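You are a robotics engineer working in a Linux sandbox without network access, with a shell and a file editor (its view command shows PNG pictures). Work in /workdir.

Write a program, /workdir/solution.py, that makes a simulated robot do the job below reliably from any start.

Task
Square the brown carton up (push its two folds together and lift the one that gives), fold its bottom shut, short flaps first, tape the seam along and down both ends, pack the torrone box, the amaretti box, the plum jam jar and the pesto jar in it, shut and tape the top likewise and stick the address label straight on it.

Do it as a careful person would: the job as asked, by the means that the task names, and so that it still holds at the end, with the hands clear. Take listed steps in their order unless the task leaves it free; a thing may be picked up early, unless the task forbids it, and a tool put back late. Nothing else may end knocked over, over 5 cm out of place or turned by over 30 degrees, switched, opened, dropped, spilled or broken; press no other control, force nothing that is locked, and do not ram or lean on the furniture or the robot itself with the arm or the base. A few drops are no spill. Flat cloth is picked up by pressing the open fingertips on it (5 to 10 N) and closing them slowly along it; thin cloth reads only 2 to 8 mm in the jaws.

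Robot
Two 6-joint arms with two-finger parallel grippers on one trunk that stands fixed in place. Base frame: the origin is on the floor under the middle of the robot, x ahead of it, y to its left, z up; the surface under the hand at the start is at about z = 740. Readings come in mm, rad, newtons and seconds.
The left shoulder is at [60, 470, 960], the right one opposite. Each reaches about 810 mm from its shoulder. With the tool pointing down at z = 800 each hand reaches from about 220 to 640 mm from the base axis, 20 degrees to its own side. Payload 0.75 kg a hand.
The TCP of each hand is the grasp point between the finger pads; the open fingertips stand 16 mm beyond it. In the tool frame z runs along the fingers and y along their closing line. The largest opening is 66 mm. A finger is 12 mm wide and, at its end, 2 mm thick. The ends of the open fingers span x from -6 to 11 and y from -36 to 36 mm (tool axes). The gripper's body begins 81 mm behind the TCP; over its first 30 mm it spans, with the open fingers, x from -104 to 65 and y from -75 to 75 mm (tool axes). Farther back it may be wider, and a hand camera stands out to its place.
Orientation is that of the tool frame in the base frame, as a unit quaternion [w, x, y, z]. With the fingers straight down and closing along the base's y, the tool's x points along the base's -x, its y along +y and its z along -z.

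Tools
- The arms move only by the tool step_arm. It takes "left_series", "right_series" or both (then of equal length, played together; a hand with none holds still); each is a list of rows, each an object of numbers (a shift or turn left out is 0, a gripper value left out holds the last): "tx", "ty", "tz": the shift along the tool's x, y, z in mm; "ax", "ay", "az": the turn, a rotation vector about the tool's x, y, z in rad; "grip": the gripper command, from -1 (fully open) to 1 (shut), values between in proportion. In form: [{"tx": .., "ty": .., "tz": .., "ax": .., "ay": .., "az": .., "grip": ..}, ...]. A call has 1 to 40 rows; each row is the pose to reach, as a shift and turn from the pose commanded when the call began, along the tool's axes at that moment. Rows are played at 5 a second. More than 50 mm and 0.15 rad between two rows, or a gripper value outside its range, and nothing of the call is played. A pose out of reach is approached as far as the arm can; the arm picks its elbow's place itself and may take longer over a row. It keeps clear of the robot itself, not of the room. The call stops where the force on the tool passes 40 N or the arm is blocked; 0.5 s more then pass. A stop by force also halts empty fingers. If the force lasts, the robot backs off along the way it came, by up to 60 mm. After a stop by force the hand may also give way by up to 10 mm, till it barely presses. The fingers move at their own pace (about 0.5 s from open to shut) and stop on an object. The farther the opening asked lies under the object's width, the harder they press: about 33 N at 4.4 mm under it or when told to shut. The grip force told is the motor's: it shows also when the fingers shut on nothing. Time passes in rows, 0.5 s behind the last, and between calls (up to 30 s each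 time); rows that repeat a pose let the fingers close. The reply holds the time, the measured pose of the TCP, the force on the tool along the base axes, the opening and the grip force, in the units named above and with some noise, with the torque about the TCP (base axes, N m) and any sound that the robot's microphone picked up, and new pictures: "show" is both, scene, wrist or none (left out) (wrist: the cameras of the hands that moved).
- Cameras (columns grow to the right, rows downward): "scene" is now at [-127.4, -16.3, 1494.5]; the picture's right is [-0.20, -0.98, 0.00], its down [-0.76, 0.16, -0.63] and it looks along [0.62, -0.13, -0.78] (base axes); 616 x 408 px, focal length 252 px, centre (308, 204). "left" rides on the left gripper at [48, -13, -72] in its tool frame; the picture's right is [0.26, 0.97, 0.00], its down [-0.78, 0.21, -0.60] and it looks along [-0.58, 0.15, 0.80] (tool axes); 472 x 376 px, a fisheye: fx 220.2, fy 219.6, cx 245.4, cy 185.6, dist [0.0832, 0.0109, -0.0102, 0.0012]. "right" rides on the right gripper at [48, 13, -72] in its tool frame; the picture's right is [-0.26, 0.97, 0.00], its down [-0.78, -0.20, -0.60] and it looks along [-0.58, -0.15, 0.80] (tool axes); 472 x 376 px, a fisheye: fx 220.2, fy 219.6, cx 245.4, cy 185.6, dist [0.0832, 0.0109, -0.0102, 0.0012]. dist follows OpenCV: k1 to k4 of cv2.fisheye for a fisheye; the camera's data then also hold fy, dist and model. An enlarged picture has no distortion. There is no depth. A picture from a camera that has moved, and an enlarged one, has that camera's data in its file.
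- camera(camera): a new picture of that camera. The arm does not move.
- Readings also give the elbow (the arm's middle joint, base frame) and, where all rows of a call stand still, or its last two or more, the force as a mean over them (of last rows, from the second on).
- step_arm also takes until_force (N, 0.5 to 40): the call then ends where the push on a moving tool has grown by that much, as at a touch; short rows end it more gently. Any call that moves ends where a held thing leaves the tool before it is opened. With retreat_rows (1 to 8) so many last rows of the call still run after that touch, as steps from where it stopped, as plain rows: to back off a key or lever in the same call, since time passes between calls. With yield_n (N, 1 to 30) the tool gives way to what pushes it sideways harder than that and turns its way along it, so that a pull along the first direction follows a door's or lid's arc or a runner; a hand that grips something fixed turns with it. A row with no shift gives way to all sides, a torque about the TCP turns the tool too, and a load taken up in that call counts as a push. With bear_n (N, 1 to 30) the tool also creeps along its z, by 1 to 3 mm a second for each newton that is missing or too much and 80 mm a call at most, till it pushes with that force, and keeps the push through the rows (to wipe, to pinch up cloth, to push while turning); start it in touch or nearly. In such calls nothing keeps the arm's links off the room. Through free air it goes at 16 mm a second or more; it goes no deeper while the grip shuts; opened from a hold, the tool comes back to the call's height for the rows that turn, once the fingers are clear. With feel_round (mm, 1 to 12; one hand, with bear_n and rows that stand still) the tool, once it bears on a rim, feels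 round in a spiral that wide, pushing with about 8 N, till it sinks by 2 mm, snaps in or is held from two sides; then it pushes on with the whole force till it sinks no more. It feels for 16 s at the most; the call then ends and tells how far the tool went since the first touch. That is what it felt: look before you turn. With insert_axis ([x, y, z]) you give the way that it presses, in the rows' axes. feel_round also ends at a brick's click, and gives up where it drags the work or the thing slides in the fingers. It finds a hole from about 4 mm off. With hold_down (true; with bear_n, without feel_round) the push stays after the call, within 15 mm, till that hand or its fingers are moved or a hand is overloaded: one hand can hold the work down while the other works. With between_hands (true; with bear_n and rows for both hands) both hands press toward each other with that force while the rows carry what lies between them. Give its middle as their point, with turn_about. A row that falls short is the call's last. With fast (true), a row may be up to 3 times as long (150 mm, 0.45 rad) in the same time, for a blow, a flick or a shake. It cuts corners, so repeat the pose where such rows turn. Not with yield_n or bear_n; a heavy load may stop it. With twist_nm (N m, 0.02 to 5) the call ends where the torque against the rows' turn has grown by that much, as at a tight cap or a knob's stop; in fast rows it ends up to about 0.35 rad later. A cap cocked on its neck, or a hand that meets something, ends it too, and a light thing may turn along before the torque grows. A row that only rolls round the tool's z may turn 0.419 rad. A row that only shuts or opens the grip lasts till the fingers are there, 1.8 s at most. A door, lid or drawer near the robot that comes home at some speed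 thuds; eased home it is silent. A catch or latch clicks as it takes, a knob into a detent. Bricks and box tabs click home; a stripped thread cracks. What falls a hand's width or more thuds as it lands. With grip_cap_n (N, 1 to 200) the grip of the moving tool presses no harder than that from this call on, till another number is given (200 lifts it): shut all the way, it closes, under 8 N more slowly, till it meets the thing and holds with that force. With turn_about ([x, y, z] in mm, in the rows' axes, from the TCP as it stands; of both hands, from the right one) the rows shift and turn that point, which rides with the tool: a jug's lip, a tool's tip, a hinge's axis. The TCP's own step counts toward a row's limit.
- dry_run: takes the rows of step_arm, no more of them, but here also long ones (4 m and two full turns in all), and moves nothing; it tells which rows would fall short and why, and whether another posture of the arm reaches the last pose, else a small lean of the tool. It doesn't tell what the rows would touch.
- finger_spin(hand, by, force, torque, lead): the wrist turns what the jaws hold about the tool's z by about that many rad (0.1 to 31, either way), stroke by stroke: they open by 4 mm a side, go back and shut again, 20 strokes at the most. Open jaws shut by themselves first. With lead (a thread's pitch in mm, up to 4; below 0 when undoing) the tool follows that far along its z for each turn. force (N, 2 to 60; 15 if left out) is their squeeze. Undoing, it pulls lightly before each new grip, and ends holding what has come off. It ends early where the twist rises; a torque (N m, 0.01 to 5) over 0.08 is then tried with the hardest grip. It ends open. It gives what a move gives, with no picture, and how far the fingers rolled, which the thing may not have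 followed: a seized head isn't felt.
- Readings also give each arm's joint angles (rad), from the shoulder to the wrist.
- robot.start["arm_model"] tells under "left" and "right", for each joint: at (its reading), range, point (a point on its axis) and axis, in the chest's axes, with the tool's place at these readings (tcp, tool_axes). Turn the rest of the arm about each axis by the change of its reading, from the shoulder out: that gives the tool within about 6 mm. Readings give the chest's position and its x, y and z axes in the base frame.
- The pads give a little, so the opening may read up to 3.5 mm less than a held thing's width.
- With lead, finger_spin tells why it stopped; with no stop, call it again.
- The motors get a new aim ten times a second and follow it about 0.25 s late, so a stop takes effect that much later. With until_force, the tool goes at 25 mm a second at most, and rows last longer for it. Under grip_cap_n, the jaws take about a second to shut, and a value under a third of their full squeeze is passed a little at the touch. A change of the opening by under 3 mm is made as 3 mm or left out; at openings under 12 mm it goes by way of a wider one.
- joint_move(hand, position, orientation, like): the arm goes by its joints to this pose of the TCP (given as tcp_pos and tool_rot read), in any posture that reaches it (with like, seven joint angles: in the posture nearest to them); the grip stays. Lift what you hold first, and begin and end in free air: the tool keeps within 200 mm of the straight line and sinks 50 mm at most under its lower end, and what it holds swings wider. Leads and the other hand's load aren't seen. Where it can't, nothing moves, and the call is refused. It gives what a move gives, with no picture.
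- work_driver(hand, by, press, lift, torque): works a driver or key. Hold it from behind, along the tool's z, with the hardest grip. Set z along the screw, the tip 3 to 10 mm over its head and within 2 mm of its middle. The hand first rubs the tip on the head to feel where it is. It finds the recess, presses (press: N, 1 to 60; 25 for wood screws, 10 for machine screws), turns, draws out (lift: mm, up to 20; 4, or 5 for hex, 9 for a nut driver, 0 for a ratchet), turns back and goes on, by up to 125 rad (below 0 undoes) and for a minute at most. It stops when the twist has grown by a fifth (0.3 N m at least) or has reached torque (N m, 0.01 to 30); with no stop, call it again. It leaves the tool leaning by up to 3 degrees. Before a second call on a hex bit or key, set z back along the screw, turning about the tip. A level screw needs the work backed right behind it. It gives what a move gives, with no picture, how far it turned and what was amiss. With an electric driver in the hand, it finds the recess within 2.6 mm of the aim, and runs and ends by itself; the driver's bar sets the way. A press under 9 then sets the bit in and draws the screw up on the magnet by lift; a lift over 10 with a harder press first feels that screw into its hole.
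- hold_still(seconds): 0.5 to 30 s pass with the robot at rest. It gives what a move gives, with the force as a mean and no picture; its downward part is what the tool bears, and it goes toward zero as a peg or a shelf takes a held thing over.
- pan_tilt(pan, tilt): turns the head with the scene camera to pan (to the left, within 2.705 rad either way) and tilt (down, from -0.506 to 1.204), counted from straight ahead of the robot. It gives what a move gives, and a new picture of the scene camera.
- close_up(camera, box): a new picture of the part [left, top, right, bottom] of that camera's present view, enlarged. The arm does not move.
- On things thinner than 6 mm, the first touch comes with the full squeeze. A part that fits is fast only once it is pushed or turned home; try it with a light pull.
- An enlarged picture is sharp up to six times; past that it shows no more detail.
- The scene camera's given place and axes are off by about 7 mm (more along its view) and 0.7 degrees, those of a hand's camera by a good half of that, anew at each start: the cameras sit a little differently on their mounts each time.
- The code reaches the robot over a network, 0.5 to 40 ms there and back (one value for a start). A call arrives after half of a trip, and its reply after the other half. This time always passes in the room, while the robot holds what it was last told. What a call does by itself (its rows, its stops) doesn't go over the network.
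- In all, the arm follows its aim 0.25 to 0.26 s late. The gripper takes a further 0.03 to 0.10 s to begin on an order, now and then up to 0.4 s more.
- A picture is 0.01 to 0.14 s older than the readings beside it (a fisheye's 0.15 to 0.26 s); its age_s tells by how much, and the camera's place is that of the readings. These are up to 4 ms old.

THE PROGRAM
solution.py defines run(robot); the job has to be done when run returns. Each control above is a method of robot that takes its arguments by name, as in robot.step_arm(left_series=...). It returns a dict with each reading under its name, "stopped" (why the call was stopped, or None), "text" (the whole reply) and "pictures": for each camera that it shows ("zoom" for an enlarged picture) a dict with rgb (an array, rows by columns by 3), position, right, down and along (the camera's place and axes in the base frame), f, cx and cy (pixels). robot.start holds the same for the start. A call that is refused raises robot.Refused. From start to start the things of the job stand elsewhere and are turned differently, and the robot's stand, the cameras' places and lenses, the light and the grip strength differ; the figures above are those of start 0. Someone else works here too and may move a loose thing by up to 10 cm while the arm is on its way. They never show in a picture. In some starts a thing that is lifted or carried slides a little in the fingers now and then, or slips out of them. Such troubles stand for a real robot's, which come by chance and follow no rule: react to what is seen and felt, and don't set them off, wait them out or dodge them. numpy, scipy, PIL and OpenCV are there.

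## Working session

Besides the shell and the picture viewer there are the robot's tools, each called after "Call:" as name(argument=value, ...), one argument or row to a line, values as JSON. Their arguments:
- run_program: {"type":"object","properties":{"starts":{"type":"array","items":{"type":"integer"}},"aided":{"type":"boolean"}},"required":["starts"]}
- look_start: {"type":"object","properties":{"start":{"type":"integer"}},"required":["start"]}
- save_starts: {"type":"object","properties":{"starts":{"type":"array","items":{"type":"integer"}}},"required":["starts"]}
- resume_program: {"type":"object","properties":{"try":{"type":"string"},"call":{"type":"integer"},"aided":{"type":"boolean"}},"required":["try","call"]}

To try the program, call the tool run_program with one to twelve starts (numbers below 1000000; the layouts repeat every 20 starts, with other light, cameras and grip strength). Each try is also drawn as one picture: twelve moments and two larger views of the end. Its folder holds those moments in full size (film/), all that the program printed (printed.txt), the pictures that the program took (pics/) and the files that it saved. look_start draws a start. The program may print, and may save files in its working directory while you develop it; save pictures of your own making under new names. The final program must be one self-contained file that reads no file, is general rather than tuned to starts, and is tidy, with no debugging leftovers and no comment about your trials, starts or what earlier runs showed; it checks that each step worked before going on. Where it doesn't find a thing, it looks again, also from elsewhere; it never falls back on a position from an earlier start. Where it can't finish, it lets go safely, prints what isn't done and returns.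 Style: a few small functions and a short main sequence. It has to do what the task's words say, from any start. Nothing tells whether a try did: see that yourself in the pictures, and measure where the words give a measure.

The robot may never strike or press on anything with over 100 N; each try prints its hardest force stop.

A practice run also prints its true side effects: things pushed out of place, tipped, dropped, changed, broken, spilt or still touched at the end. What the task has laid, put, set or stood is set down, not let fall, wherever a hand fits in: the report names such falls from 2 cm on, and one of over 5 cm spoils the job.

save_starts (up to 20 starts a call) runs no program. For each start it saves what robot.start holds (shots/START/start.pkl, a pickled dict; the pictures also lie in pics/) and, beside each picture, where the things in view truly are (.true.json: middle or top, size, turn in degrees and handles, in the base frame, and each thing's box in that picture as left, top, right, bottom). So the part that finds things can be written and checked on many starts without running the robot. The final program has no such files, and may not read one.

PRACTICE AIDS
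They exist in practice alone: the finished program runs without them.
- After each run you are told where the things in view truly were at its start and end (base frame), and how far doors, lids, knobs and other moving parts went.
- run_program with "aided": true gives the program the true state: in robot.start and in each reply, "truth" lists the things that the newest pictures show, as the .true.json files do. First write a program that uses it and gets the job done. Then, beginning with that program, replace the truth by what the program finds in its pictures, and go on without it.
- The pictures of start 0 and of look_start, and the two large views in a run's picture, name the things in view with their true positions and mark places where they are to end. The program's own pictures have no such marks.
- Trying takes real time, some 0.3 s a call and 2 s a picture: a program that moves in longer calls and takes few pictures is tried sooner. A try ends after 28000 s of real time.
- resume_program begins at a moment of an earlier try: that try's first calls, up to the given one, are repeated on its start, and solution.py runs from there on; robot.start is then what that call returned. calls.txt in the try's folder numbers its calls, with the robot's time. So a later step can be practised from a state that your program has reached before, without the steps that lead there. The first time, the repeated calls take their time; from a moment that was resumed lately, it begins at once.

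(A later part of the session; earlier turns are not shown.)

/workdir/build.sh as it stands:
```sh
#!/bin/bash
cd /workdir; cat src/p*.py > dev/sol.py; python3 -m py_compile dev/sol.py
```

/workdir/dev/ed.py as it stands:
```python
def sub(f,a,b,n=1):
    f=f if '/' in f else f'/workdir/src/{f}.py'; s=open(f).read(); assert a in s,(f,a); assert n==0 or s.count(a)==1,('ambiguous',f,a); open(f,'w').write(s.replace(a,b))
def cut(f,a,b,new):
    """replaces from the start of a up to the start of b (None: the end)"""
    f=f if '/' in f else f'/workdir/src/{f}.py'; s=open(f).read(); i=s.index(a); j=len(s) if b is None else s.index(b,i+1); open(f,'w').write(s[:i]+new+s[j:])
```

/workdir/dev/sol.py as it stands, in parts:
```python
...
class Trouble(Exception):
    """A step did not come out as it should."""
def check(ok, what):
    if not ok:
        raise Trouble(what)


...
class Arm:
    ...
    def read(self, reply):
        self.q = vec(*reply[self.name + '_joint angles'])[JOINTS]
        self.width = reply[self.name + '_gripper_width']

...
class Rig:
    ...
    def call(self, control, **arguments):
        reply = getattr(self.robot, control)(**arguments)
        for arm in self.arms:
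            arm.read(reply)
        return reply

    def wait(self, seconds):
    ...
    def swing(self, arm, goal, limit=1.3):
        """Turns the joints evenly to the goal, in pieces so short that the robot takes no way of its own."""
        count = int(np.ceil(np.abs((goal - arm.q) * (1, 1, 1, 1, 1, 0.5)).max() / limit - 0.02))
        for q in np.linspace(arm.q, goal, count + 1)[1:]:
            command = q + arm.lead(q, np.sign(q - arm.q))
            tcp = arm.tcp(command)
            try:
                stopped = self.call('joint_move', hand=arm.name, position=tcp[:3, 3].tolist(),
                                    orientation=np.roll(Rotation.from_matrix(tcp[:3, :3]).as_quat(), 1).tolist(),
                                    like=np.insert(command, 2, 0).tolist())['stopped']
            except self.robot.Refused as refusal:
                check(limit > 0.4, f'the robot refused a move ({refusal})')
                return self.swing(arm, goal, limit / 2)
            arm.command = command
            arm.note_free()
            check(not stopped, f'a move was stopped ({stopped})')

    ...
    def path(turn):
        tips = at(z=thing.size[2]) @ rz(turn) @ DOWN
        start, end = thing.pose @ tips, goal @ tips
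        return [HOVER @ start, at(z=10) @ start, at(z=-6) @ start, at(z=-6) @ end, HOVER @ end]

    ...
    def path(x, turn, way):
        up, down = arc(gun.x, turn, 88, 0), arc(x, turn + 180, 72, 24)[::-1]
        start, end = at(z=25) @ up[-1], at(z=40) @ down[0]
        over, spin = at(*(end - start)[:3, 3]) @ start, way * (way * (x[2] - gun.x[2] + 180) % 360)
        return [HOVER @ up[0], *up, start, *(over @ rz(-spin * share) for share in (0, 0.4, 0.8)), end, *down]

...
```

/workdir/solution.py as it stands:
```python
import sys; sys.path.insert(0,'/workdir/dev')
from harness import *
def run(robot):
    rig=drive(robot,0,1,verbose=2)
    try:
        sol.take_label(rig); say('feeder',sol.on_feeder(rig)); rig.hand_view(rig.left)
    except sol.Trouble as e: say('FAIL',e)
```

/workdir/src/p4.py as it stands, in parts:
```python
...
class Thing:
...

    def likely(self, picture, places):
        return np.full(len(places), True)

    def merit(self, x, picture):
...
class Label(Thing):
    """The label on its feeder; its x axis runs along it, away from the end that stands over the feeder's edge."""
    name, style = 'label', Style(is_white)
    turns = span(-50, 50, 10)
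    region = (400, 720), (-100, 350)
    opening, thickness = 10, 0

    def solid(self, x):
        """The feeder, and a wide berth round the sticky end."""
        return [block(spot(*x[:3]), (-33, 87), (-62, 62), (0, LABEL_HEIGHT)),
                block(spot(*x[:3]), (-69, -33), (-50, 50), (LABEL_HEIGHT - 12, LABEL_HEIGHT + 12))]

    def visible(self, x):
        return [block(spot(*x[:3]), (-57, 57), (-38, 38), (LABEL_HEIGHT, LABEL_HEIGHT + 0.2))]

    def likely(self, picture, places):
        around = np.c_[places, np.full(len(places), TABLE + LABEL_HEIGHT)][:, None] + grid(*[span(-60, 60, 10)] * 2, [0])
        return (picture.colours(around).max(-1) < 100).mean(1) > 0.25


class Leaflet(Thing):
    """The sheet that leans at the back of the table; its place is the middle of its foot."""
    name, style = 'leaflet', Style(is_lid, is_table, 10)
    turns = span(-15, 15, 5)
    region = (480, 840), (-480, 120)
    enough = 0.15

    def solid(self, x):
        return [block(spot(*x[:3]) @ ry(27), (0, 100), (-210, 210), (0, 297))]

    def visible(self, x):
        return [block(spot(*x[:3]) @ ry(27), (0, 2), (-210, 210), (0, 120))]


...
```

```bash
cd /workdir && python3 - <<'E'
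import sys; sys.path.insert(0,'dev')
from ed import *
cut('p4','''
    def likely(self, picture, places):
        around =''','''

class Leaflet''','')
sub('p4','''    opening, thickness = 10, 0
''','''    enough = 0.7
    opening, thickness = 10, 0
''')
E
grep -n "class Label" -A22 src/p4.py; cat src/p1.py src/p2.py src/p3.py
```

```text
141:class Label(Thing):
142-    """The label on its feeder; its x axis runs along it, away from the end that stands over the feeder's edge."""
143-    name, style = 'label', Style(is_white)
144-    turns = span(-50, 50, 10)
145-    region = (400, 720), (-100, 350)
146-    enough = 0.7
147-    opening, thickness = 10, 0
148-
149-    def solid(self, x):
150-        """The feeder, and a wide berth round the sticky end."""
151-        return [block(spot(*x[:3]), (-33, 87), (-62, 62), (0, LABEL_HEIGHT)),
152-                block(spot(*x[:3]), (-69, -33), (-50, 50), (LABEL_HEIGHT - 12, LABEL_HEIGHT + 12))]
153-
154-    def visible(self, x):
155-        return [block(spot(*x[:3]), (-57, 57), (-38, 38), (LABEL_HEIGHT, LABEL_HEIGHT + 0.2))]
156-
157-
158-class Leaflet(Thing):
159-    """The sheet that leans at the back of the table; its place is the middle of its foot."""
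160-    name, style = 'leaflet', Style(is_lid, is_table, 10)
161-    turns = span(-15, 15, 5)
162-    region = (480, 840), (-480, 120)
163-    enough = 0.15
"""Makes up a carton, packs it, tapes it shut and labels it.

Lengths are in mm and angles in degrees, except joint angles (rad). Poses are 4 x 4 matrices; the pose of a hand
is that of the point between its fingertips.
"""
import re
from collections import namedtuple
from contextlib import suppress
from functools import cache, cached_property, partial
from itertools import islice, pairwise, product

import cv2
import numpy as np
from numpy.linalg import inv, norm
from scipy.spatial.transform import Rotation

TABLE = 740.0


class Trouble(Exception):
    """A step did not come out as it should."""


def check(ok, what):
    if not ok:
        raise Trouble(what)


# ------------------------------------------------------------------------------------------------------ geometry

Part = namedtuple('Part', 'pose half sides')


def vec(*values):
    return np.array(values, float)


def unit(v):
    return v / norm(v, axis=-1, keepdims=True)


def at(x=0.0, y=0.0, z=0.0):
    return vec([1, 0, 0, x], [0, 1, 0, y], [0, 0, 1, z], [0, 0, 0, 1])


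def turned(x=0.0, y=0.0, z=0.0):
    """The turn by this rotation vector."""
    pose = np.eye(4)
    pose[:3, :3] = cv2.Rodrigues(np.radians(vec(x, y, z)))[0]
    return pose


def rx(angle):
    return turned(x=angle)


def ry(angle):
    return turned(y=angle)


def rz(angle):
    return turned(z=angle)


def axes(x, y, z, origin=(0, 0, 0)):
    pose = at(*origin)
    pose[:3, :3] = Rotation.from_matrix(np.c_[x, y, z]).as_matrix()
    return pose


def spot(x, y, yaw=0.0):
    """A pose on the table."""
    return at(x, y, TABLE) @ rz(yaw)


def yaw_of(pose):
    return np.degrees(np.arctan2(pose[1, 0], pose[0, 0]))


def apply(pose, points):
    return np.asarray(points, float) @ pose[:3, :3].T + pose[:3, 3]


def difference(a, b):
    """Shift and turn from pose a to pose b, along the base axes."""
    return b[:3, 3] - a[:3, 3], np.degrees(cv2.Rodrigues(b[:3, :3] @ a[:3, :3].T)[0].ravel())


def distance(a, b):
    return norm(a[:3, 3] - b[:3, 3])


def blend(a, b, share):
    shift, turn = difference(a, b)
    pose = turned(*turn * share) @ a
    pose[:3, 3] = a[:3, 3] + shift * share
    return pose


def subdivide(paths, step, angle):
    """Cuts paths of equally many poses into common steps of at most this length and angle."""
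    steps = [[] for _ in paths]
    for legs in zip(*map(pairwise, paths)):
        count = 1 + int(max(max(norm(s) / step, norm(t) / angle) for s, t in (difference(*leg) for leg in legs)))
        for poses, leg in zip(steps, legs):
            poses += [blend(*leg, (i + 1) / count) for i in range(count)]
    return steps


def wrapped(angle, period=360.0):
    return (angle + period / 2) % period - period / 2


def block(pose, x, y, z, sides=4):
    """A box over these ranges of the pose's axes; with many sides, a cylinder along z."""
    ranges = vec(x, y, z)
    return Part(pose @ at(*ranges.mean(1)), np.ptp(ranges, axis=1) / 2, sides)


def disc(pose, radius, z):
    return block(pose, (-radius, radius), (-radius, radius), z, 24)


def grid(*values):
    return vec(*product(*values))


def span(low, high, step):
    return np.linspace(low, high, 1 + int(np.ceil(abs(high - low) / step)))


def gaps(points, parts):
    """Distance of each point from the nearest part, below zero inside it."""
    nearest = np.full(len(points), np.inf)
    for pose, half, sides in parts:
        local = np.abs((points - pose[:3, 3]) @ pose[:3, :3])
        beyond = local - half if sides == 4 else np.c_[norm(local[:, :2], axis=1), local[:, 2]] - half[1:]
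        nearest = np.minimum(nearest, norm(np.maximum(beyond, 0), axis=1) + np.minimum(beyond.max(1), 0))
    return nearest


def corners(parts):
    return np.concatenate([apply(pose, grid(*[(-1, 1)] * 3) * half) for pose, half, _ in parts])


# ---------------------------------------------------------------------------------------------------------- arms

JOINTS = [0, 1, 3, 4, 5, 6]
TIP = at(3, 0, 16)
DOWN = ry(180)
SIDEWAYS = rz(90) @ DOWN
SAG = vec(0, -1.88, -2, -13, -10, 0) / 1000
FRICTION = vec(4.3, 4.2, 2, 3, 3, 7.3) / 1000
LOAD_FRICTION = vec(0, 0.85, 1.3, 0, 0, 0) / 1000
TABLE_TOP = block(at(), (150, 900), (-1100, 700), (600, TABLE))
TRUNK = block(at(), (-300, 172), (-800, 800), (600, 838))
Plan = namedtuple('Plan', 'tcps aim command heading')


@cache
def hand_points(width):
    """Points on the outside of the hand at this opening, from the fingertips."""
    fingers = [(x, side * (width / 2 + y), -back) for back in span(0, 86, 9) for side in (-1, 1)
               for x in (-5 - min(0.35 * back, 25), 5 + min(0.004 * back ** 2, 20))
               for y in (0.096 * back, 2 + min(0.42 * back, 25))]
    rail = grid((-21, 15), span(-76, 76, 19), (-116, -88))
    cameras = np.r_[grid((37, 57), (-23, 23), (-106, -86)), grid((-115, -89, -63), (-22, 0, 22), (-159, -135, -111))]
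    return np.r_[fingers, rail, cameras, grid((-33, 27), (-28, 28), span(-236, -116, 24))]


def rows_from(origin, poses):
    moves = (difference(at(), inv(origin) @ pose) for pose in poses)
    return [dict(zip(('tx', 'ty', 'tz', 'ax', 'ay', 'az'), np.r_[shift, np.radians(turn)].tolist()))
            for shift, turn in moves]


class Arm:
    """Kinematics of one arm, with its calibration and with the give of its soft joints."""

    def __init__(self, name, start):
        model, chest = start['arm_model'][name], vec(*start['chest position'])
        self.name, self.side = name, 1 if name == 'left' else -1
        self.zero, self.range = vec(*model['at'])[JOINTS], vec(*model['range'])[JOINTS]
        self.points, self.axes = vec(*model['point'])[JOINTS] + chest, unit(vec(*model['axis'])[JOINTS])
        self.tip = axes(*model['tool_axes'], chest + model['tcp']) @ TIP
        self.errors = np.zeros(17)
        self.held, self.way, self.load, self.mass = None, [], np.zeros((0, 3)), 0.0
        self.read(start)
        self.command = self.q + self.lead(self.q, 0)
        self.note_free()

    def read(self, reply):
        self.q = vec(*reply[self.name + '_joint angles'])[JOINTS]
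        self.width = reply[self.name + '_gripper_width']

    @property
    def holds(self):
        return self.held is not None and self.width > self.held.thickness - 6

    def chain(self, q):
        """Pose of the hand by the plain model, and a point and the direction of each joint's axis."""
        pose, points, directions = np.eye(4), [], []
        for point, axis, angle in zip(self.points, self.axes, q - self.zero):
            points.append(pose[:3, :3] @ point + pose[:3, 3])
            directions.append(pose[:3, :3] @ axis)
            joint = np.eye(4)
            joint[:3, :3] = cv2.Rodrigues(axis * angle)[0]
            joint[:3, 3] = point - joint[:3, :3] @ point
            pose = pose @ joint
        return pose @ self.tip, vec(*points), vec(*directions)

    def mount(self, errors):
        return at(*self.points[0] + errors[6:9]) @ turned(*errors[9:11]) @ at(*-self.points[0])

    def true_pose(self, q, errors):
        """errors: six joint offsets, shift and tilt of the arm's mount, shift and turn of its camera."""
        return self.mount(errors) @ self.chain(q + np.radians(errors[:6]))[0]

    def camera_fix(self, q, errors):
        """What takes the told place of the hand's camera to its true place."""
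        lens = at(45, 0, -88)
        return self.true_pose(q, errors) @ lens @ at(*errors[11:14]) @ turned(*errors[14:]) @ inv(
            self.chain(q)[0] @ lens)

    @property
    def pose(self):
        return self.true_pose(self.q, self.errors)

    def joints_for(self, pose, q):
        """Joint angles near q that give this pose, whatever their limits; None where it is out of reach."""
        goal, offsets = inv(self.mount(self.errors)) @ pose, np.radians(self.errors[:6])
        q = q + offsets
        for _ in range(40):
            now, points, directions = self.chain(q)
            shift, turn = difference(now, goal)
            miss = np.r_[shift, 200 * np.radians(turn)]
            if norm(miss) < 0.05:
                break
            slopes = np.c_[np.cross(directions, now[:3, 3] - points), 200 * directions]
            step = np.linalg.solve(slopes @ slopes.T + 25 * np.eye(6), slopes @ miss)
            q = q + step * min(1, 0.4 / np.abs(step).max())
        return q - offsets if norm(miss) < 1.5 else None

    def slack(self, q):
        return np.minimum(q - self.range[:, 0], self.range[:, 1] - q).min(-1)

    def follow(self, poses, q):
        """Joint angles along the poses from q on; None where the arm cannot follow."""
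        track = []
        for pose in poses:
            q = self.joints_for(pose, q)
            if q is None or self.slack(q) < 0.02:
                return None
            track.append(q)
        return vec(*track)

    def postures(self, pose):
        """The joint angles that give this pose: with the wrist bent one way or the other."""
        x, y, z = apply(pose, (0, 0, -216)) - self.points[1]
        for roll, bend in product((0, 1.5, -1.5), (1.2, -1.2)) if norm((x, y, z)) < 610 else ():
            q = self.joints_for(pose, vec(np.arctan2(y, x) * self.axes[0, 2], 0.2, 1.7, roll, bend, 0))
            if q is not None and self.slack(q * (1, 1, 1, 0, 0, 0)) > 0.02:
                flipped = q * (1, 1, 1, 1, -1, 1) + (0, 0, 0, np.pi, 0, np.pi)
                return [q for q in wrapped(vec(q, flipped), 2 * np.pi) if self.slack(q) > 0.02]
        return []

    def track(self, path):
        """Joint angles along the path, in the posture that follows it most easily; None where none does."""
        def effort(track):
            strain = 30 * max(0, 0.25 - self.slack(track).min()) + 20 * max(0, 0.3 - np.abs(track[:, 4]).min())
            return strain + np.abs(track[0] - self.q).sum() / 2

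        poses = subdivide([[path[0], *path]], 40, 12)[0]
        tracks = [self.follow(poses, q) for q in self.postures(path[0])]
        return min((track for track in tracks if track is not None), key=effort, default=None)

    def lead(self, q, heading):
        """How far the command must lead the joints against gravity, and against friction when heading either way."""
        pose, points, directions = self.chain(q)
        torque = np.zeros(6)
        for centre, count, mass in ((points[2], 2, 1.2), (points[4], 4, 1.0), (apply(pose, (-18, 0, -126)), 6, 0.8),
                                    (apply(pose, self.load.sum(0) / max(len(self.load), 1)), 6, self.mass)):
            torque[:count] -= mass * 9.81e-3 * np.cross(directions[:count], centre - points[:count])[:, 2]
        return SAG * torque + heading * (FRICTION + LOAD_FRICTION * np.abs(torque))

    def plan(self, poses):
        """The commands for the TCP that lead the hand through the poses, from its present command on."""
        q = self.q if self.aim is None else self.joints_for(self.aim, self.q)
        track = None if q is None else self.follow(poses, q)
        check(track is not None, f'the {self.name} arm cannot follow its path')
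        heading, commands = self.heading, [self.command]
        for before, after in pairwise([q, *track]):
            heading = np.clip(heading + (after - before) / 0.002, -1, 1)
            commands.append(after + self.lead(after, heading))
        return Plan([self.tcp(command) for command in commands], poses[-1], commands[-1], heading)

    def beyond(self, pose):
        """The pose, shifted by as much as the hand lags sideways behind its aim, as far as the arm reaches."""
        lag = np.zeros(2) if self.aim is None else np.clip((self.aim - self.pose)[:2, 3], -30, 30)
        aims = (at(*share * lag) @ pose for share in (1, 0.5))
        return next((aim for aim in aims if self.follow([aim], self.q) is not None), pose)

    def tcp(self, q):
        return self.chain(q)[0] @ inv(TIP)

    def note_free(self):
        """The hand touches nothing, so its command lies within the joints' friction of where it is."""
        low, high = self.lead(self.q, -1), self.lead(self.q, 1)
        lead = np.clip(self.command - self.q, low, high)
        self.command, self.heading, self.aim = self.q + lead, (2 * lead - low - high) / (high - low), None

    def body(self, q):
        """Points on the arm, and the thickness round each."""
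        joints = self.chain(q)[1]
        links = np.r_[np.linspace(joints[1], joints[2], 8)[4:], np.linspace(joints[2], joints[4], 8)]
        hand = apply(self.true_pose(q, self.errors), np.r_[hand_points(round(self.width)), self.load])
        return np.r_[links, hand], np.r_[np.full(len(links), 34), np.zeros(len(hand))]

    def parts(self):
        """The arm as it stands, in boxes."""
        _, joints, (_, across, *_) = self.chain(self.q)
        pose, w = self.pose, self.width / 2
        links = [block(axes(across, np.cross(unit(b - a), across), unit(b - a), a), (-32, 32), (-32, 32),
                       (-25, norm(b - a) + 25)) for a, b in (joints[[1, 2]], joints[[2, 4]])]
        fingers = [block(pose, x, side * vec(w, w + y), z) for side in (-1, 1) for x, y, z in (
            ((-13, 8), 12, (-22, 0)), ((-22, 15), 22, (-48, -22)), ((-30, 25), 28, (-88, -48)))]
        return [*links, *fingers, block(pose, (-21, 15), (-76, 76), (-116, -88)),
                block(pose, (-115, 27), (-24, 24), (-160, -111)), block(pose, (-35, 30), (-35, 35), (-240, -116))]


# -------------------------------------------------------------------------------------------------------- vision

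TABLE_COLOUR = vec(120, 148, 168)
Edges = namedtuple('Edges', 'owner local points outward outer')


class Style(namedtuple('Style', 'inside outside step inner_reach', defaults=(None, 4, 0))):
    """How a thing looks: its colours, those beside it (None: any other), the spacing of points on its outline,
    and within what reach the edges between its own parts are trusted."""

    def around(self, colour):
        return self.outside(colour) if self.outside else anything(colour) & ~self.inside(colour)


def warmth(colour):
    return np.log((colour[..., 0] + 6) / (colour[..., 2] + 6))


def greenness(colour):
    return np.log((colour[..., 1] + 6) / np.sqrt((colour[..., 0] + 6) * (colour[..., 2] + 6)))


def is_table(colour):
    return (np.abs(warmth(colour) + 0.44) < 0.26) & (greenness(colour) > -0.02) & (colour[..., 2] > 60)


def off_table(colour):
    return anything(colour) & ~is_table(colour)


def is_card(colour):
    return (np.abs(warmth(colour) - 0.62) < 0.38) & (greenness(colour) > -0.05) & (colour[..., 0] > 40)


def is_lit_card(colour):
    return is_card(colour) | (warmth(colour) > 0.08) & (colour[..., 0] > 200)


def is_red(colour):
    return (warmth(colour) > 0.45) & (greenness(colour) < -0.2 * warmth(colour))


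def is_orange(colour):
    least = np.where(colour[..., 0] > 215, 0.27, 0.5)
    return (warmth(colour) > least) & (np.abs(greenness(colour)) < 0.25 * warmth(colour))


def is_blue(colour):
    return (warmth(colour) < -0.25) & (greenness(colour) < -0.02) & (colour[..., 2] > 60)


def is_white(colour):
    return (np.abs(warmth(colour) - 0.05) < 0.2) & (colour.min(-1) > 140)


def is_lid(colour):
    return (warmth(colour) > -0.16) & (colour[..., 1] > 70)


def is_metal(colour):
    return is_lid(colour) & ~is_orange(colour)


def is_jar(colour):
    return off_table(colour) & ~is_orange(colour) & ~is_blue(colour)


def anything(colour):
    return np.isfinite(colour[..., 0])


class Picture:
    """A picture with its camera's place; fix corrects the place that the robot told."""

    def __init__(self, data, fix, balance=1.0):
        self.data, self.balance = data, balance
        self.told = axes(data['right'], data['down'], data['along'], data['position'])
        self.pose = fix @ self.told

    @cached_property
    def image(self):
        return cv2.GaussianBlur((self.data['rgb'] * self.balance).astype(np.float32), (0, 0), 0.7)

    @property
    def eye(self):
        return self.pose[:3, 3]

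    def pixels(self, points):
        x, y, z = np.moveaxis((points - self.eye) @ self.pose[:3, :3], -1, 0)
        data, scale = self.data, 1 / np.maximum(z, 1e-3)
        if data.get('model') == 'fisheye':
            radius = np.hypot(x, y) + 1e-9
            angle = np.minimum(np.arctan2(radius, z), 1.5)
            scale = angle * np.polyval([*data['dist'][::-1], 1], angle ** 2) / radius
        return np.stack([data['cx'] + data['f'] * x * scale, data['cy'] + data.get('fy', data['f']) * y * scale], -1)

    def colours(self, points):
        """The colours at which a table of points is seen; NaN outside the picture."""
        pixels = (self.pixels(points) - 0.5).astype(np.float32)
        return cv2.remap(self.image, pixels, None, cv2.INTER_LINEAR, borderValue=(np.nan,) * 3)

    def from_above(self, xs, ys, z=TABLE):
        return self.colours(np.stack(np.broadcast_arrays(xs[:, None], ys, z), -1))


@cache
def prism(sides):
    """Face normals of the prism whose faces lie at distance 1, and its edges with the two faces of each."""
    angles = np.arange(sides) * 2 * np.pi / sides
    normals = np.r_[np.c_[np.cos(angles), np.sin(angles), 0 * angles], [(0, 0, 1), (0, 0, -1)]]
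    corners = apply(rz(180 / sides), normals[:sides]) / np.cos(np.pi / sides)
    top, bottom, edges = corners + (0, 0, 1), corners - (0, 0, 1), []
    for i in range(sides):
        edges += [(top[i - 1], top[i], i, sides), (bottom[i - 1], bottom[i], i, sides + 1),
                  (top[i], bottom[i], i, (i + 1) % sides)]
    return normals, edges


def first_hit(eye, points, parts):
    """Share of the way from the eye to each point at which a part is first met; inf where none is."""
    hit = np.full(len(points), np.inf)
    for pose, half, sides in parts:
        faces = pose[:3, :3] / half @ prism(sides)[0].T
        slope = (points - eye) @ faces + 1e-12
        share = (1 - (eye - pose[:3, 3]) @ faces) / slope
        near, far = np.where(slope < 0, share, 0).max(1), np.where(slope > 0, share, np.inf).min(1)
        hit = np.where(near < far, np.minimum(hit, near), hit)
    return hit


def in_front(parts, eye):
    """Small copies of the parts close to the eye, which cover the same pixels."""
    return [Part(at(*0.9 * (eye - pose[:3, 3])) @ pose, 0.1 * half, sides) for pose, half, sides in parts]


def on_parts(parts, owner, local):
    poses = vec(*(part.pose for part in parts))[owner]
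    return np.einsum('nij,nj->ni', poses[:, :3, :3], local) + poses[:, :3, 3]


def outline(parts, eye, step, hidden_by=()):
    """Visible points on the parts' outlines; outer marks those with none of the parts behind them."""
    found = []
    for number, (pose, half, sides) in enumerate(parts):
        normals, edges = prism(sides)
        view = apply(inv(pose), eye)
        facing = normals @ (view / half) > 1
        for a, b, one, other in edges:
            a, b = a * half, b * half
            if facing[one] != facing[other] and (sides > 4 or norm(b - a) > 6):
                count = 1 + int(norm(b - a) / step)
                out = unit(np.cross(b - a, a - view))
                out = pose[:3, :3] @ out * np.sign(out @ a)
                found += [(number, a + (b - a) * (i + 0.5) / count, out) for i in range(count)]
    owner, local, outward = map(np.array, zip(*found))
    points = on_parts(parts, owner, local)
    hit = first_hit(eye, points + 0.3 * outward, parts)
    outer = np.isinf(hit) & np.isinf(first_hit(eye, points + 5 * outward, parts))
    seen = (hit > 1) & (first_hit(eye, points, hidden_by) > 1)
    return Edges(owner[seen], local[seen], points[seen], outward[seen], outer[seen])


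def colour_steps(picture, edges, reach, style):
    """For each edge point the offset in mm and the strength of the sharpest fitting colour step within reach."""
    check(len(edges.points), 'a thing is hidden')
    quarter = np.median(norm(edges.points - picture.eye, axis=1)) / picture.data['f'] / 4
    count = 10 + int(max(6, reach / quarter))
    offsets = np.arange(-count, count + 1) * quarter
    colours = picture.colours(edges.points[:, None] + offsets[:, None] * edges.outward[:, None])
    within, beyond = colours[:, :-20], colours[:, 20:]
    strength = np.sum((colours[:, 7:-13] - colours[:, 13:-7]) * unit(within - beyond + 1e-3), 2)
    fitting = style.inside(within) & np.where(edges.outer[:, None], style.around(beyond), style.inside(beyond))
    strength = np.where(fitting & np.isfinite(strength), strength, 0)
    return offsets[10:-10][strength.argmax(1)], strength.max(1)


def edge_planes(picture, parts, reach, style, hidden_by=()):
    """The edges found near the parts' outline, each as the normal of a plane through the camera, in its axes."""
    edges = outline(parts, picture.eye, style.step, hidden_by)
    offset, strength = colour_steps(picture, edges, reach, style)
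    good = (strength > 4) & (edges.outer | (reach < style.inner_reach))
    rays = edges.points - picture.eye
    normals = edges.outward - rays * (offset / np.sum(rays ** 2, 1))[:, None]
    return edges.owner[good], edges.local[good], normals[good] @ picture.pose[:3, :3]


def plane_misses(pose, parts, owner, local, normals):
    return np.sum((on_parts(parts, owner, local) - pose[:3, 3]) @ pose[:3, :3] * normals, 1)


def robust_solve(misses, x, prior, spread, scale):
    """A few Gauss-Newton steps in which misses beyond scale count less and less."""
    for _ in range(3):
        now = misses(x)
        slopes = vec(*(misses(x + nudge) - now for nudge in 0.01 * np.eye(len(x)))) / 0.01
        weighted = slopes / (1 + (now / scale) ** 2)
        x = x - np.linalg.solve(weighted @ slopes.T + np.diag(spread ** -2.0),
                                weighted @ now + (x - prior) / spread ** 2)
    return x


def fit(shape, x, spread, pictures, style, hidden_by, reaches=(14, 7, 3.5, 2.5)):
    """Fits shape(x) to the edges in the pictures; returns x and the share of its visible outline that is confirmed."""
    def misses(x):
        parts = shape(x)
        return np.concatenate([plane_misses(picture.pose, parts, *planes) for picture, planes in zip(pictures, found)])

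    prior = x
    for reach in reaches:
        found = [edge_planes(picture, shape(x), reach, style, hidden_by) for picture in pictures]
        x = robust_solve(misses, x, prior, spread, reach / 4)
    confirmed, expected = 0, 0
    for picture in pictures:
        edges = outline(shape(x), picture.eye, style.step, hidden_by)
        offset, strength = colour_steps(picture, edges, 4, style)
        confirmed += np.sum(edges.outer & (strength > 4) & (np.abs(offset) < 2.5))
        expected += np.sum(edges.outer & anything(picture.colours(edges.points[None])[0]))
    return x, confirmed / max(expected, 25)


def sweep(picture, shape, trials, places, style, merit=lambda x, picture: 0):
    """Tries the shape in each trial state at all these places, and returns the state in which its outline suits best."""
    options = []
    for trial in trials:
        edges = outline(shape(np.r_[places.mean(0), trial]), picture.eye, 2 * style.step)
        points, outward = edges.points[edges.outer], edges.outward[edges.outer] * style.step
        moved = points + np.c_[places - places.mean(0), np.zeros(len(places))][:, None]
        score = np.mean([style.inside(picture.colours(moved - margin * outward))
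                         & style.around(picture.colours(moved + margin * outward)) for margin in (0.75, 1.75)], (0, 2))
        x = np.r_[places[score.argmax()], trial]
        options.append((score.max() + merit(x, picture), x))
    return max(options, key=lambda option: option[0])[1]
```

```bash
cd /workdir && cat src/p6.py src/p7.py
```

```text
# ----------------------------------------------------------------------------------------------------- the survey

ARM_ERRORS = vec(1.2, 0.6, 0.6, 4, 2.5, 1.5, 5, 5, 4, 0.5, 0.5, 3, 3, 6, 0.3, 0.3, 0.3)
HEAD_ERRORS = vec(4, 4, 14, 0.5, 0.5, 0.5)


def viewpoints(rig, arm, target, count):
    """Postures, as unlike as possible, in which the hand's camera looks at the target."""
    options = []
    low, high = (-70, -70, -180, 0, -180, 270), (70, 70, 180, 55, 180, 470)
    for x, y, side, slant, roll, back in np.random.default_rng(0).uniform(low, high, (900, 6)):
        pose = at(*target + (x, y, 0)) @ rz(side) @ ry(slant) @ DOWN @ rz(roll) @ at(z=-back) @ ry(17) @ at(-45, 0, 88)
        if len(options) < 5 * count and pose[2, 3] > 900 and pose[0, 3] > 230:
            options += [q for q in arm.postures(pose) if q[4] > 0.3 and abs(q[3]) < 1.8 and arm.slack(q) > 0.3
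                        and rig.clearance(arm, [q], rig.obstacles()) > 50]
    chosen = [arm.q]
    for _ in range(count):
        chosen.append(max(options, key=lambda q: norm((q - chosen) * (3, 2, 2, 1.5, 1.5, 0.7), axis=1).min()))
    return sorted(chosen[1:], key=lambda q: q[5])


def gather_views(rig):
    """Pictures of the flat carton: both halves from the head, and many from each hand, with its arm and joints."""
    points = corners(rig.carton.solid(rig.carton.x))
    along = apply(inv(rig.carton.pose), points)[:, 1]
    views = [(None, None, rig.zoom(points[half], 40)) for half in (along > -125, along < -35)]
    for arm in rig.arms:
        for q in viewpoints(rig, arm, points.mean(0), 12):
            rig.travel_to(arm, q)
            views.append((arm, arm.q, rig.hand_view(arm)))
        rig.rest(arm)
    return views


def calibrate(rig, views):
    """Fits the errors of both arms and of all cameras, so that the views agree on where the carton lies."""
    carton = rig.carton

    def unpack(x):
        errors = {None: x[3:9], rig.left: x[9:26], rig.right: x[26:]}
        fixes = [arm.camera_fix(q, errors[arm]) if arm else rig.head_fix(errors[None]) for arm, q, _ in views]
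        return carton.solid(np.r_[x[:3], carton.x[3:]]), [fix @ view[2].told for fix, view in zip(fixes, views)]

    def misses(x):
        parts, poses = unpack(x)
        return 2 * np.concatenate([plane_misses(pose, parts, *planes) for pose, planes in zip(poses, found)])

    x = prior = np.r_[carton.x[:3], np.zeros(40)]
    for reach in (32, 20, 10, 5, 3):
        parts, poses = unpack(x)
        for (_, _, picture), pose in zip(views, poses):
            picture.pose = pose
        found = [edge_planes(view[2], parts, reach, carton.style._replace(inner_reach=0)) for view in views]
        x = robust_solve(misses, x, prior, np.r_[30, 30, 5, HEAD_ERRORS, ARM_ERRORS, ARM_ERRORS], reach / 2)
    carton.x[:3], rig.head_errors, rig.left.errors, rig.right.errors = np.split(x, (3, 9, 26))
    agreeing = [np.sum(np.abs(plane_misses(pose, parts, *planes)) < 2) > 40 for pose, planes in zip(poses, found)]
    check(np.mean(agreeing) > 0.9, 'the views of the flat carton do not agree')


def table_edges(rig):
    """x of the table's near edge, as far as the trunk lets it be seen, and y of its right and left edges."""
    picture, xs, ys = rig.overview(), span(180, 330, 3), span(-1100, 700, 4)
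    near = xs[np.argmax(is_table(picture.from_above(xs, span(-650, 340, 6))).mean(1) > 0.3)]
    seen = ys[is_table(picture.from_above(span(290, 620, 6), ys)).mean(0) > 0.3]
    return near if near > 238 else 195, seen[0], seen[-1]


def tell_jars_apart(rig):
    """The plum jam has a golden lid, the pesto a silver one; the rim shows it even where the top glares."""
    def rim_warmth(x):
        rim = apply(spot(*x[:3]), [apply(rz(turn), (22, 0, 54)) for turn in span(0, 350, 10)])
        return np.nanmean(warmth(rig.zoom(rim, 50).colours(rim[None])))

    plum, pesto = rig.goods[2:]
    pesto.x, plum.x = sorted((plum.x, pesto.x), key=rim_warmth)


def choose_places(rig):
    """Where to open, pack and tape the carton: on the table, near the robot and within reach of both arms."""
    x = np.clip(rig.edges[0] + 95, 325, 355)
    rig.opening_place = spot(x + 5, min(-170, rig.label.x[1] - 280))
    rig.packing_place = spot(x, 38 - 0.6 * (360 - x))
    rig.taping_place = spot(np.clip(rig.edges[0] + 120, 335, 380), -204, 34)


def survey(rig):
    rig.rest()
    rig.turn_head(*HEAD)
    rig.find(rig.carton)
    rig.find(rig.leaflet)
    calibrate(rig, gather_views(rig))
    check(rig.find(rig.carton) < 5, 'the carton was moved while it was measured')


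def find_things(rig):
    rig.edges = table_edges(rig)
    for thing in (rig.leaflet, rig.gun, rig.label, *rig.goods):
        rig.find(thing)
    tell_jars_apart(rig)
    rig.gun_home = rig.gun.x
    choose_places(rig)


# ---------------------------------------------------------------------------------------------- making up the carton

def haul(rig, hand_at, goal):
    """Slides the carton to the goal with hands that press on it."""
    way = [blend(rig.carton.pose, goal, share) for share in span(0, 1, 0.25)]
    rig.play(rig.both(lambda side: [hand_at(place, side) for place in way]), speed=70, turn=20, touch=True)
    rig.carton.put(goal)


def near_enough(pose, goal, shift=12, turn=4):
    return np.all(norm(difference(pose, goal), axis=1) < (shift, turn))


def at_fold(pose, side, y, z, lean=None):
    """A hand with the edges of its fingertips at this point of the lying carton, leaning away from it."""
    return pose @ at(-5, y, z) @ rx(lean or (-30 if side > 0 else 35)) @ SIDEWAYS @ at(-5 * side)


def on_flat(place, side, z=0.0):
    """A hand that presses on the flat carton near one of its folds."""
    return at(*apply(place, (0, 165 * side - 80, z + 7.5 - side))) @ rz(15) @ rx(-35 * side) @ rz(-90 * side) @ DOWN


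def slide_flat(rig):
    """Slides the flat carton to where there is room to open it."""
    carton, goal = rig.carton, rig.opening_place
    rig.grip(rig.arms, 0)
    for _ in range(4):
        rig.find(carton)
        if near_enough(carton.pose, goal):
            return
        rig.travel(rig.both(lambda side: [on_flat(place, side, z)
                                          for place, z in ((carton.pose, 60), (carton.pose, 0), (goal, 0))]))
        if rig.find(carton) < 15:
            rig.reach(rig.both(lambda side: [on_flat(carton.pose, side, 16)]))
            rig.play(rig.both(lambda side: [on_flat(carton.pose, side)]), speed=30, touch=True)
            haul(rig, on_flat, goal)
            lag = at(*np.mean([(arm.aim - arm.pose)[:2, 3] for arm in rig.arms], 0))
            rig.play({arm: [lag @ arm.aim] for arm in rig.arms}, speed=50, touch=True)
            rig.play({arm: [at(z=5) @ arm.pose, at(y=70 * arm.side, z=60) @ arm.pose] for arm in rig.arms})
    raise Trouble('the flat carton does not slide into place')


def pop_open(rig):
    """Pushes the two folds together and lifts the right one till the walls stand upright."""
    carton, left, right = rig.carton, rig.left, rig.right

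    def arc(angle, radius=156):
        return at_fold(pose, -1, -111 - radius * np.cos(np.radians(angle)), 3.5 + radius * np.sin(np.radians(angle)))

    def beside(z):
        return rig.both(lambda side: [at_fold(pose, side, 124 if side > 0 else -285, z)])

    def gives(z):
        rig.reach({left: beside(8)[left], right: beside(16)[right]})
        rig.reach({right: beside(z)[right]}, speed=20)
        rig.play({left: [at_fold(carton.pose, 1, 110, 4)], right: [at_fold(pose, -1, -265, z)]}, speed=20, touch=True)
        rig.play({right: [at_fold(pose, -1, *point) for point in ((-261, 20), (-255, 35), (-245, 55), (-235, 75))]},
                 speed=25, touch=True)
        if apply(inv(pose) @ right.pose, (-5, 0, 0))[1] < -244:
            return True
        rig.play({left: beside(8)[left], right: beside(60)[right]})
        return False

    flat = carton.x[3] < 12
    if flat:
        carton.stance, carton.x[3] = 'flat', 2
        slide_flat(rig)
    pose = carton.pose
    rig.grip(rig.arms, 56)
    rig.travel({left: beside(70)[left] + beside(5)[left], right: beside(70)[right] + [arc(0), arc(90)]})
    check(rig.find(carton) < 15, 'the carton was moved')
    pose = carton.pose
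    rig.reach(beside(25))
    rig.play(beside(1), speed=30, touch=True)
    pose = at(z=right.pose[2, 3] - beside(5.5)[right][0][2, 3]) @ pose
    carton.stance = 'lying'
    if flat:
        check(any(map(gives, (7, 9, 5.5, 11))), 'the right fold does not give')
    else:
        rig.play({left: [at_fold(carton.pose, 1, 120, 5)], right: [arc(4)]}, speed=50, touch=True)
    rig.play({left: [at_fold(carton.pose, 1, 117, 5)], right: [arc(35)]}, speed=50, touch=True)
    rig.play({right: [arc(angle) for angle in span(45, 90, 9)]}, speed=50, touch=True)
    rig.wait(14)
    rig.play({right: [arc(angle) for angle in (78, 68, 58)] + [arc(45, 165), arc(30, 200)]}, speed=80)
    rig.play({left: [at_fold(pose, 1, 130, 15), at_fold(pose, 1, 190, 90)], right: [arc(28, 215), arc(35, 260)]})


def astride_corner(pose, angle, press):
    """A hand with one finger on the right wall, which stands at this angle, and the other pressing on the top."""
    lean, tilt = np.interp(angle, (30, 55, 90, 140), (66, 45, 45, 20)), np.radians(angle)
    z = 7 + WIDTH * np.sin(tilt) - 36 * np.sin(np.radians(lean))
    y = -LENGTH / 2 - CARD / np.sin(tilt) - (z - CARD) / np.tan(tilt)
    return pose @ at(0, y, z - press) @ rx(lean) @ DOWN @ at(y=18)


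def overbend(rig):
    """Bends the walls well past upright, so that they spring back no farther than that."""
    carton, left, right = rig.carton, rig.left, rig.right

    def stop(y, z):
        return at_fold(carton.pose, 1, y, z, -39)

    def sweep_over(first, last):
        return [astride_corner(carton.pose, angle, np.interp(angle, (75, 95, 115, 140), (-3, 12, 11, 4)))
                for angle in span(first, last, 8)]

    def beside(gap):
        return astride_corner(carton.pose, carton.x[3], -3) @ at(z=-gap) @ at(y=-4)

    rig.grip([left], 56)
    rig.grip([right], 36)
    rig.travel({left: [stop(180, 80), stop(117, 5)], right: [beside(90), *sweep_over(carton.x[3], 140)]})
    check(rig.find(carton) < 15, 'the carton was moved')
    rig.reach({left: [stop(126, 12)], right: [beside(35)]})
    rig.play({left: [stop(115, 4)], right: [beside(0)]}, speed=40, touch=True)
    rig.play({right: sweep_over(carton.x[3], 99)}, speed=50, touch=True)
    rig.wait(8)
    rig.play({left: [stop(140, 18), stop(300, 170)]})
    rig.play({right: sweep_over(105, 140)}, speed=40, touch=True)
    rig.wait(6)
    rig.play({right: [astride_corner(carton.pose, angle, press) for angle, press in ((125, 0), (110, -6), (95, -45))]},
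             speed=50)
    rig.play({right: [at(y=-170) @ right.pose]})


def square_up(rig):
    carton = rig.carton
    rig.find(carton)
    if carton.x[3] < 32:
        pop_open(rig)
        rig.find(carton)
    check(carton.x[3] >= 32, 'the carton stays flat')
    if carton.x[3] < 68:
        overbend(rig)
        rig.find(carton)
    check(carton.x[3] > 68, 'the walls fall back')


def clasp(axis, side, gap):
    """A level hand that presses on an end wall of the carton."""
    return axis @ axes((1, 0, 0), (0, 0, side), (0, -side, 0), (0, side * gap, 0))


def rolling(start, goal, angle, side):
    """The way of a hand that helps to lift the carton by its axis, roll it away from the robot and set it down."""
    up, over = (at(z=TABLE + 195 - axis[2, 3]) @ axis for axis in (start, goal))
    carry = [start, *(up @ ry(turn) for turn in span(0, angle, 45)), over @ ry(angle), goal @ ry(angle)]
    return ([at(z=70) @ clasp(start, side, 175), clasp(start, side, 145)], [clasp(axis, side, 107) for axis in carry],
            [clasp(carry[-1], side, 145), at(z=70) @ clasp(carry[-1], side, 175)])


def roll_over(rig, start_of, goal, angle, width):
    rig.grip(rig.arms, width)
    rig.travel(rig.both(lambda side: sum(rolling(start_of(), goal, angle, side), [])))
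    check(rig.find(rig.carton) < 15, 'the carton was moved')
    ways = rig.both(lambda side: rolling(start_of(), goal, angle, side))
    rig.reach({arm: way[0] for arm, way in ways.items()})
    rig.play({arm: way[1][:1] for arm, way in ways.items()}, speed=40, touch=True)
    check(distance(rig.left.pose, rig.right.pose) > 225, 'the hands do not hold the carton')
    rig.play({arm: way[1][1:] for arm, way in ways.items()}, speed=90, touch=True)
    rig.play({arm: way[2] for arm, way in ways.items()}, speed=90)


def stand_on_head(rig):
    """Stands the opened carton on its top flaps."""
    carton, place = rig.carton, rig.packing_place
    if carton.stance == 'lying':
        roll_over(rig, lambda: carton.pose @ at(y=-80 * np.cos(np.radians(carton.x[3])), z=110),
                  place @ at(27, 0, 134), 90, 66)
        carton.stance, carton.x[3] = 'inverted', 89
        carton.put(place)
    rig.find(carton)


def turning_goal(rig):
    return rig.packing_place @ at(z=82)


def turn_upright(rig):
    carton = rig.carton
    if carton.stance == 'inverted':
        shift_carton(rig, rig.packing_place)
        roll_over(rig, lambda: carton.pose @ at(z=110), turning_goal(rig), 180, 32)
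        carton.stance, carton.x[3:], carton.strips = 'upright', (180 - carton.x[3], 0, 0, 0, 0), 0
        carton.put(rig.packing_place)
    rig.find(carton)


def astride_edge(carton, diagonal, place, side, gap=-2, z=0):
    """An open hand astride an upright edge of the standing carton, on one of its diagonals."""
    edge = apply(rz(carton.x[3]), (0, -diagonal * (WIDTH / 2 + CARD), 0)) + (0, LENGTH / 2 + CARD, 0)
    return (place @ at(*side * edge) @ rz(-45 * diagonal) @ at(0, side * (gap - 29.5), 95 + z) @ rx(-47 * side)
            @ rz(-90 * side) @ DOWN)


def shift_carton(rig, goal, slack=14):
    """Slides the standing carton to another place, held by two opposite edges; if need be in two stages."""
    carton = rig.carton

    def ways(stage, astride):
        return rig.both(lambda side: [astride(carton.pose, side, 50, 60), astride(carton.pose, side),
                                      astride(stage, side), astride(stage, side, 50, 60)])

    for _ in range(5):
        rig.find(carton)
        if near_enough(carton.pose, goal, slack, slack / 2.8):
            return
        rig.grip(rig.arms, 66)
        options = ((blend(carton.pose, goal, share), partial(astride_edge, carton, diagonal))
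                   for share in (1, 0.5, 0.25) for diagonal in (1, -1))
        stage, astride = next((option for option in options if rig.room(ways(*option), carton) > -5), (None, None))
        check(astride, 'the hands cannot get hold of the carton')
        rig.travel(ways(stage, astride))
        if rig.find(carton) < 15:
            rig.reach(rig.both(lambda side: [astride(carton.pose, side, 25)]))
            rig.play(rig.both(lambda side: [astride(carton.pose, side)]), speed=40, touch=True)
            haul(rig, astride, stage)
            rig.play(rig.both(lambda side: [astride(stage, side, 25), astride(stage, side, 50, 60)]), speed=90)
    raise Trouble('the carton does not slide into place')


def at_flap(carton, wall, angle, radius, off, turn):
    """A hand turned so, its tip this far off the outside of a flap; beside the edge of one that stands outward."""
    _, height, frame = carton.walls(carton.x)[wall]
    edge = frame @ at(z=height) @ rx(-angle) @ at(z=FLAP) @ rx(min(angle, 0) if off > 0 else 0)
    return at(*apply(edge, (0, -off, radius - FLAP))) @ rz(carton.x[2]) @ turn @ DOWN


def astride_short(carton, side, angle, off):
    """An open hand astride an end wall, with its inner finger on the short flap."""
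    lean = np.interp(angle, (0, 90, 135, 160), (32, 25, 22, 12))
    return at_flap(carton, LEFT if side > 0 else RIGHT, angle, 46, off, rx(-side * lean)) @ at(y=side * 34)


def at_short(carton, side, angle, off):
    return at_flap(carton, LEFT if side > 0 else RIGHT, angle, 60, off, rx(-side * 12))


def at_long(carton, side, angle, off):
    """The left hand works the near flap and the right hand the far one, so that their pushes cancel."""
    if side > 0:
        return at_flap(carton, NEAR, angle, 62, off, at(y=-30) @ ry(-19) @ rx(-np.interp(angle, (-20, 50), (12, 35))))
    shift, lean = np.interp(angle, (-60, 0), (-45, -30)), np.interp(angle, (-60, 0), (52, 40))
    return at_flap(carton, FAR, angle, 62, off, at(y=shift) @ ry(4) @ rx(lean))


def bend(rig, walls, hand_at, width, off, end, rest):
    """Bends two opposite flaps together to the angle end, and keeps them there till their creases have set."""
    carton, way = rig.carton, np.sign(off)

    def paths(side):
        begin = way * min(way * carton.x[4:][walls]) - way * 5
        first, last = hand_at(carton, side, begin, off + way * 14), hand_at(carton, side, rest - way * 25, off + way * 10)
        return ([at(y=side * 70, z=65) @ first, at(y=side * 20, z=35) @ first, first],
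                [hand_at(carton, side, angle, off) for angle in span(begin, end, 15)],
                [hand_at(carton, side, angle, off + way * 3) for angle in span(end, rest - way * 25, 15)[1:]]
                + [at(z=45) @ last, at(y=side * 130, z=80) @ last])

    rig.find(carton)
    if min(carton.x[4:]) > -25:
        shift_carton(rig, rig.packing_place, 25)
    rig.grip(rig.arms, width)
    rig.travel(rig.both(lambda side: sum(paths(side), [])))
    check(rig.find(carton) < 15, 'the carton was moved')
    ways = rig.both(paths)
    rig.reach({arm: way[0] for arm, way in ways.items()})
    carton.x[4:][walls], carton.loose = rest, walls
    rig.push({arm: way[1] for arm, way in ways.items()}, speed=60)
    rig.wait(13)
    rig.play({arm: way[2] for arm, way in ways.items()}, speed=100)
    rig.find(carton)
    check(min(way * carton.x[4:][walls]) > way * rest - 22, 'the flaps spring back')


def fold_short_flaps(rig):
    bend(rig, [LEFT, RIGHT], astride_short, width=66, off=2.75, end=166, rest=96)


def fold_long_flaps(rig):
    bend(rig, [NEAR, FAR], at_long, width=0, off=5, end=102, rest=49)


def spread_long_flaps(rig):
    """The top flaps are bent outward, so that a hand can reach into the carton."""
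    bend(rig, [NEAR, FAR], at_long, width=0, off=-5, end=-112, rest=-61)


def spread_short_flaps(rig):
    bend(rig, [LEFT, RIGHT], at_short, width=0, off=-4, end=-112, rest=-63)
```

```bash
cd /workdir && python3 - <<'E'
import sys; sys.path.insert(0,'dev')
from ed import *
sub('p3','"""Tries the shape in each trial state at all these places, and returns the state in which its outline suits best."""','"""Tries the shape in each trial state at all these places; returns the state in which its outline suits best."""')
sub('p7','''        first, last = hand_at(carton, side, begin, off + way * 14), hand_at(carton, side, rest - way * 25, off + way * 10)
''','''        first = hand_at(carton, side, begin, off + way * 14)
        last = hand_at(carton, side, rest - way * 25, off + way * 10)
''')
sub('p5','''        reply = getattr(self.robot, control)(**arguments)
''','''        try:
            reply = getattr(self.robot, control)(**arguments)
        except self.robot.Refused as refusal:
            raise Trouble(f'the robot refused a move ({refusal})') from refusal
''')
sub('p5','''            except self.robot.Refused as refusal:
                check(limit > 0.4, f'the robot refused a move ({refusal})')
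                return''','''            except Trouble as refusal:
                check(limit > 0.4, refusal)
                return''')
sub('p6','''    chosen = [arm.q]
''','''    check(options, f'the {arm.name} hand has no place to look from')
    chosen = [arm.q]
''')
E
./build.sh; awk 'length>120' dev/sol.py; python3 -m pyflakes dev/sol.py 2>&1 | head; python3 - <<'E'
import re,ast
s=open('/workdir/dev/sol.py').read(); t=ast.parse(s)
names=[n.name for n in ast.walk(t) if isinstance(n,(ast.FunctionDef,ast.ClassDef))]+[x.id for n in t.body if isinstance(n,ast.Assign) for x in ast.walk(n.targets[0]) if isinstance(x,ast.Name)]
print([n for n in names if len(re.findall(r'\b'+n+r'\b',s))<2])
for m in 're namedtuple suppress cache cached_property partial islice pairwise product'.split(): print(m,len(re.findall(r'\b'+m+r'\b',s)),end='; ')
E
cp dev/sol.py solution.py; cp dev/sol.py state/sol_092.py
```

```text
python3.13: No module named pyflakes
['run']
re 2; namedtuple 5; suppress 3; cache 3; cached_property 2; partial 3; islice 2; pairwise 5; product 6; 
```

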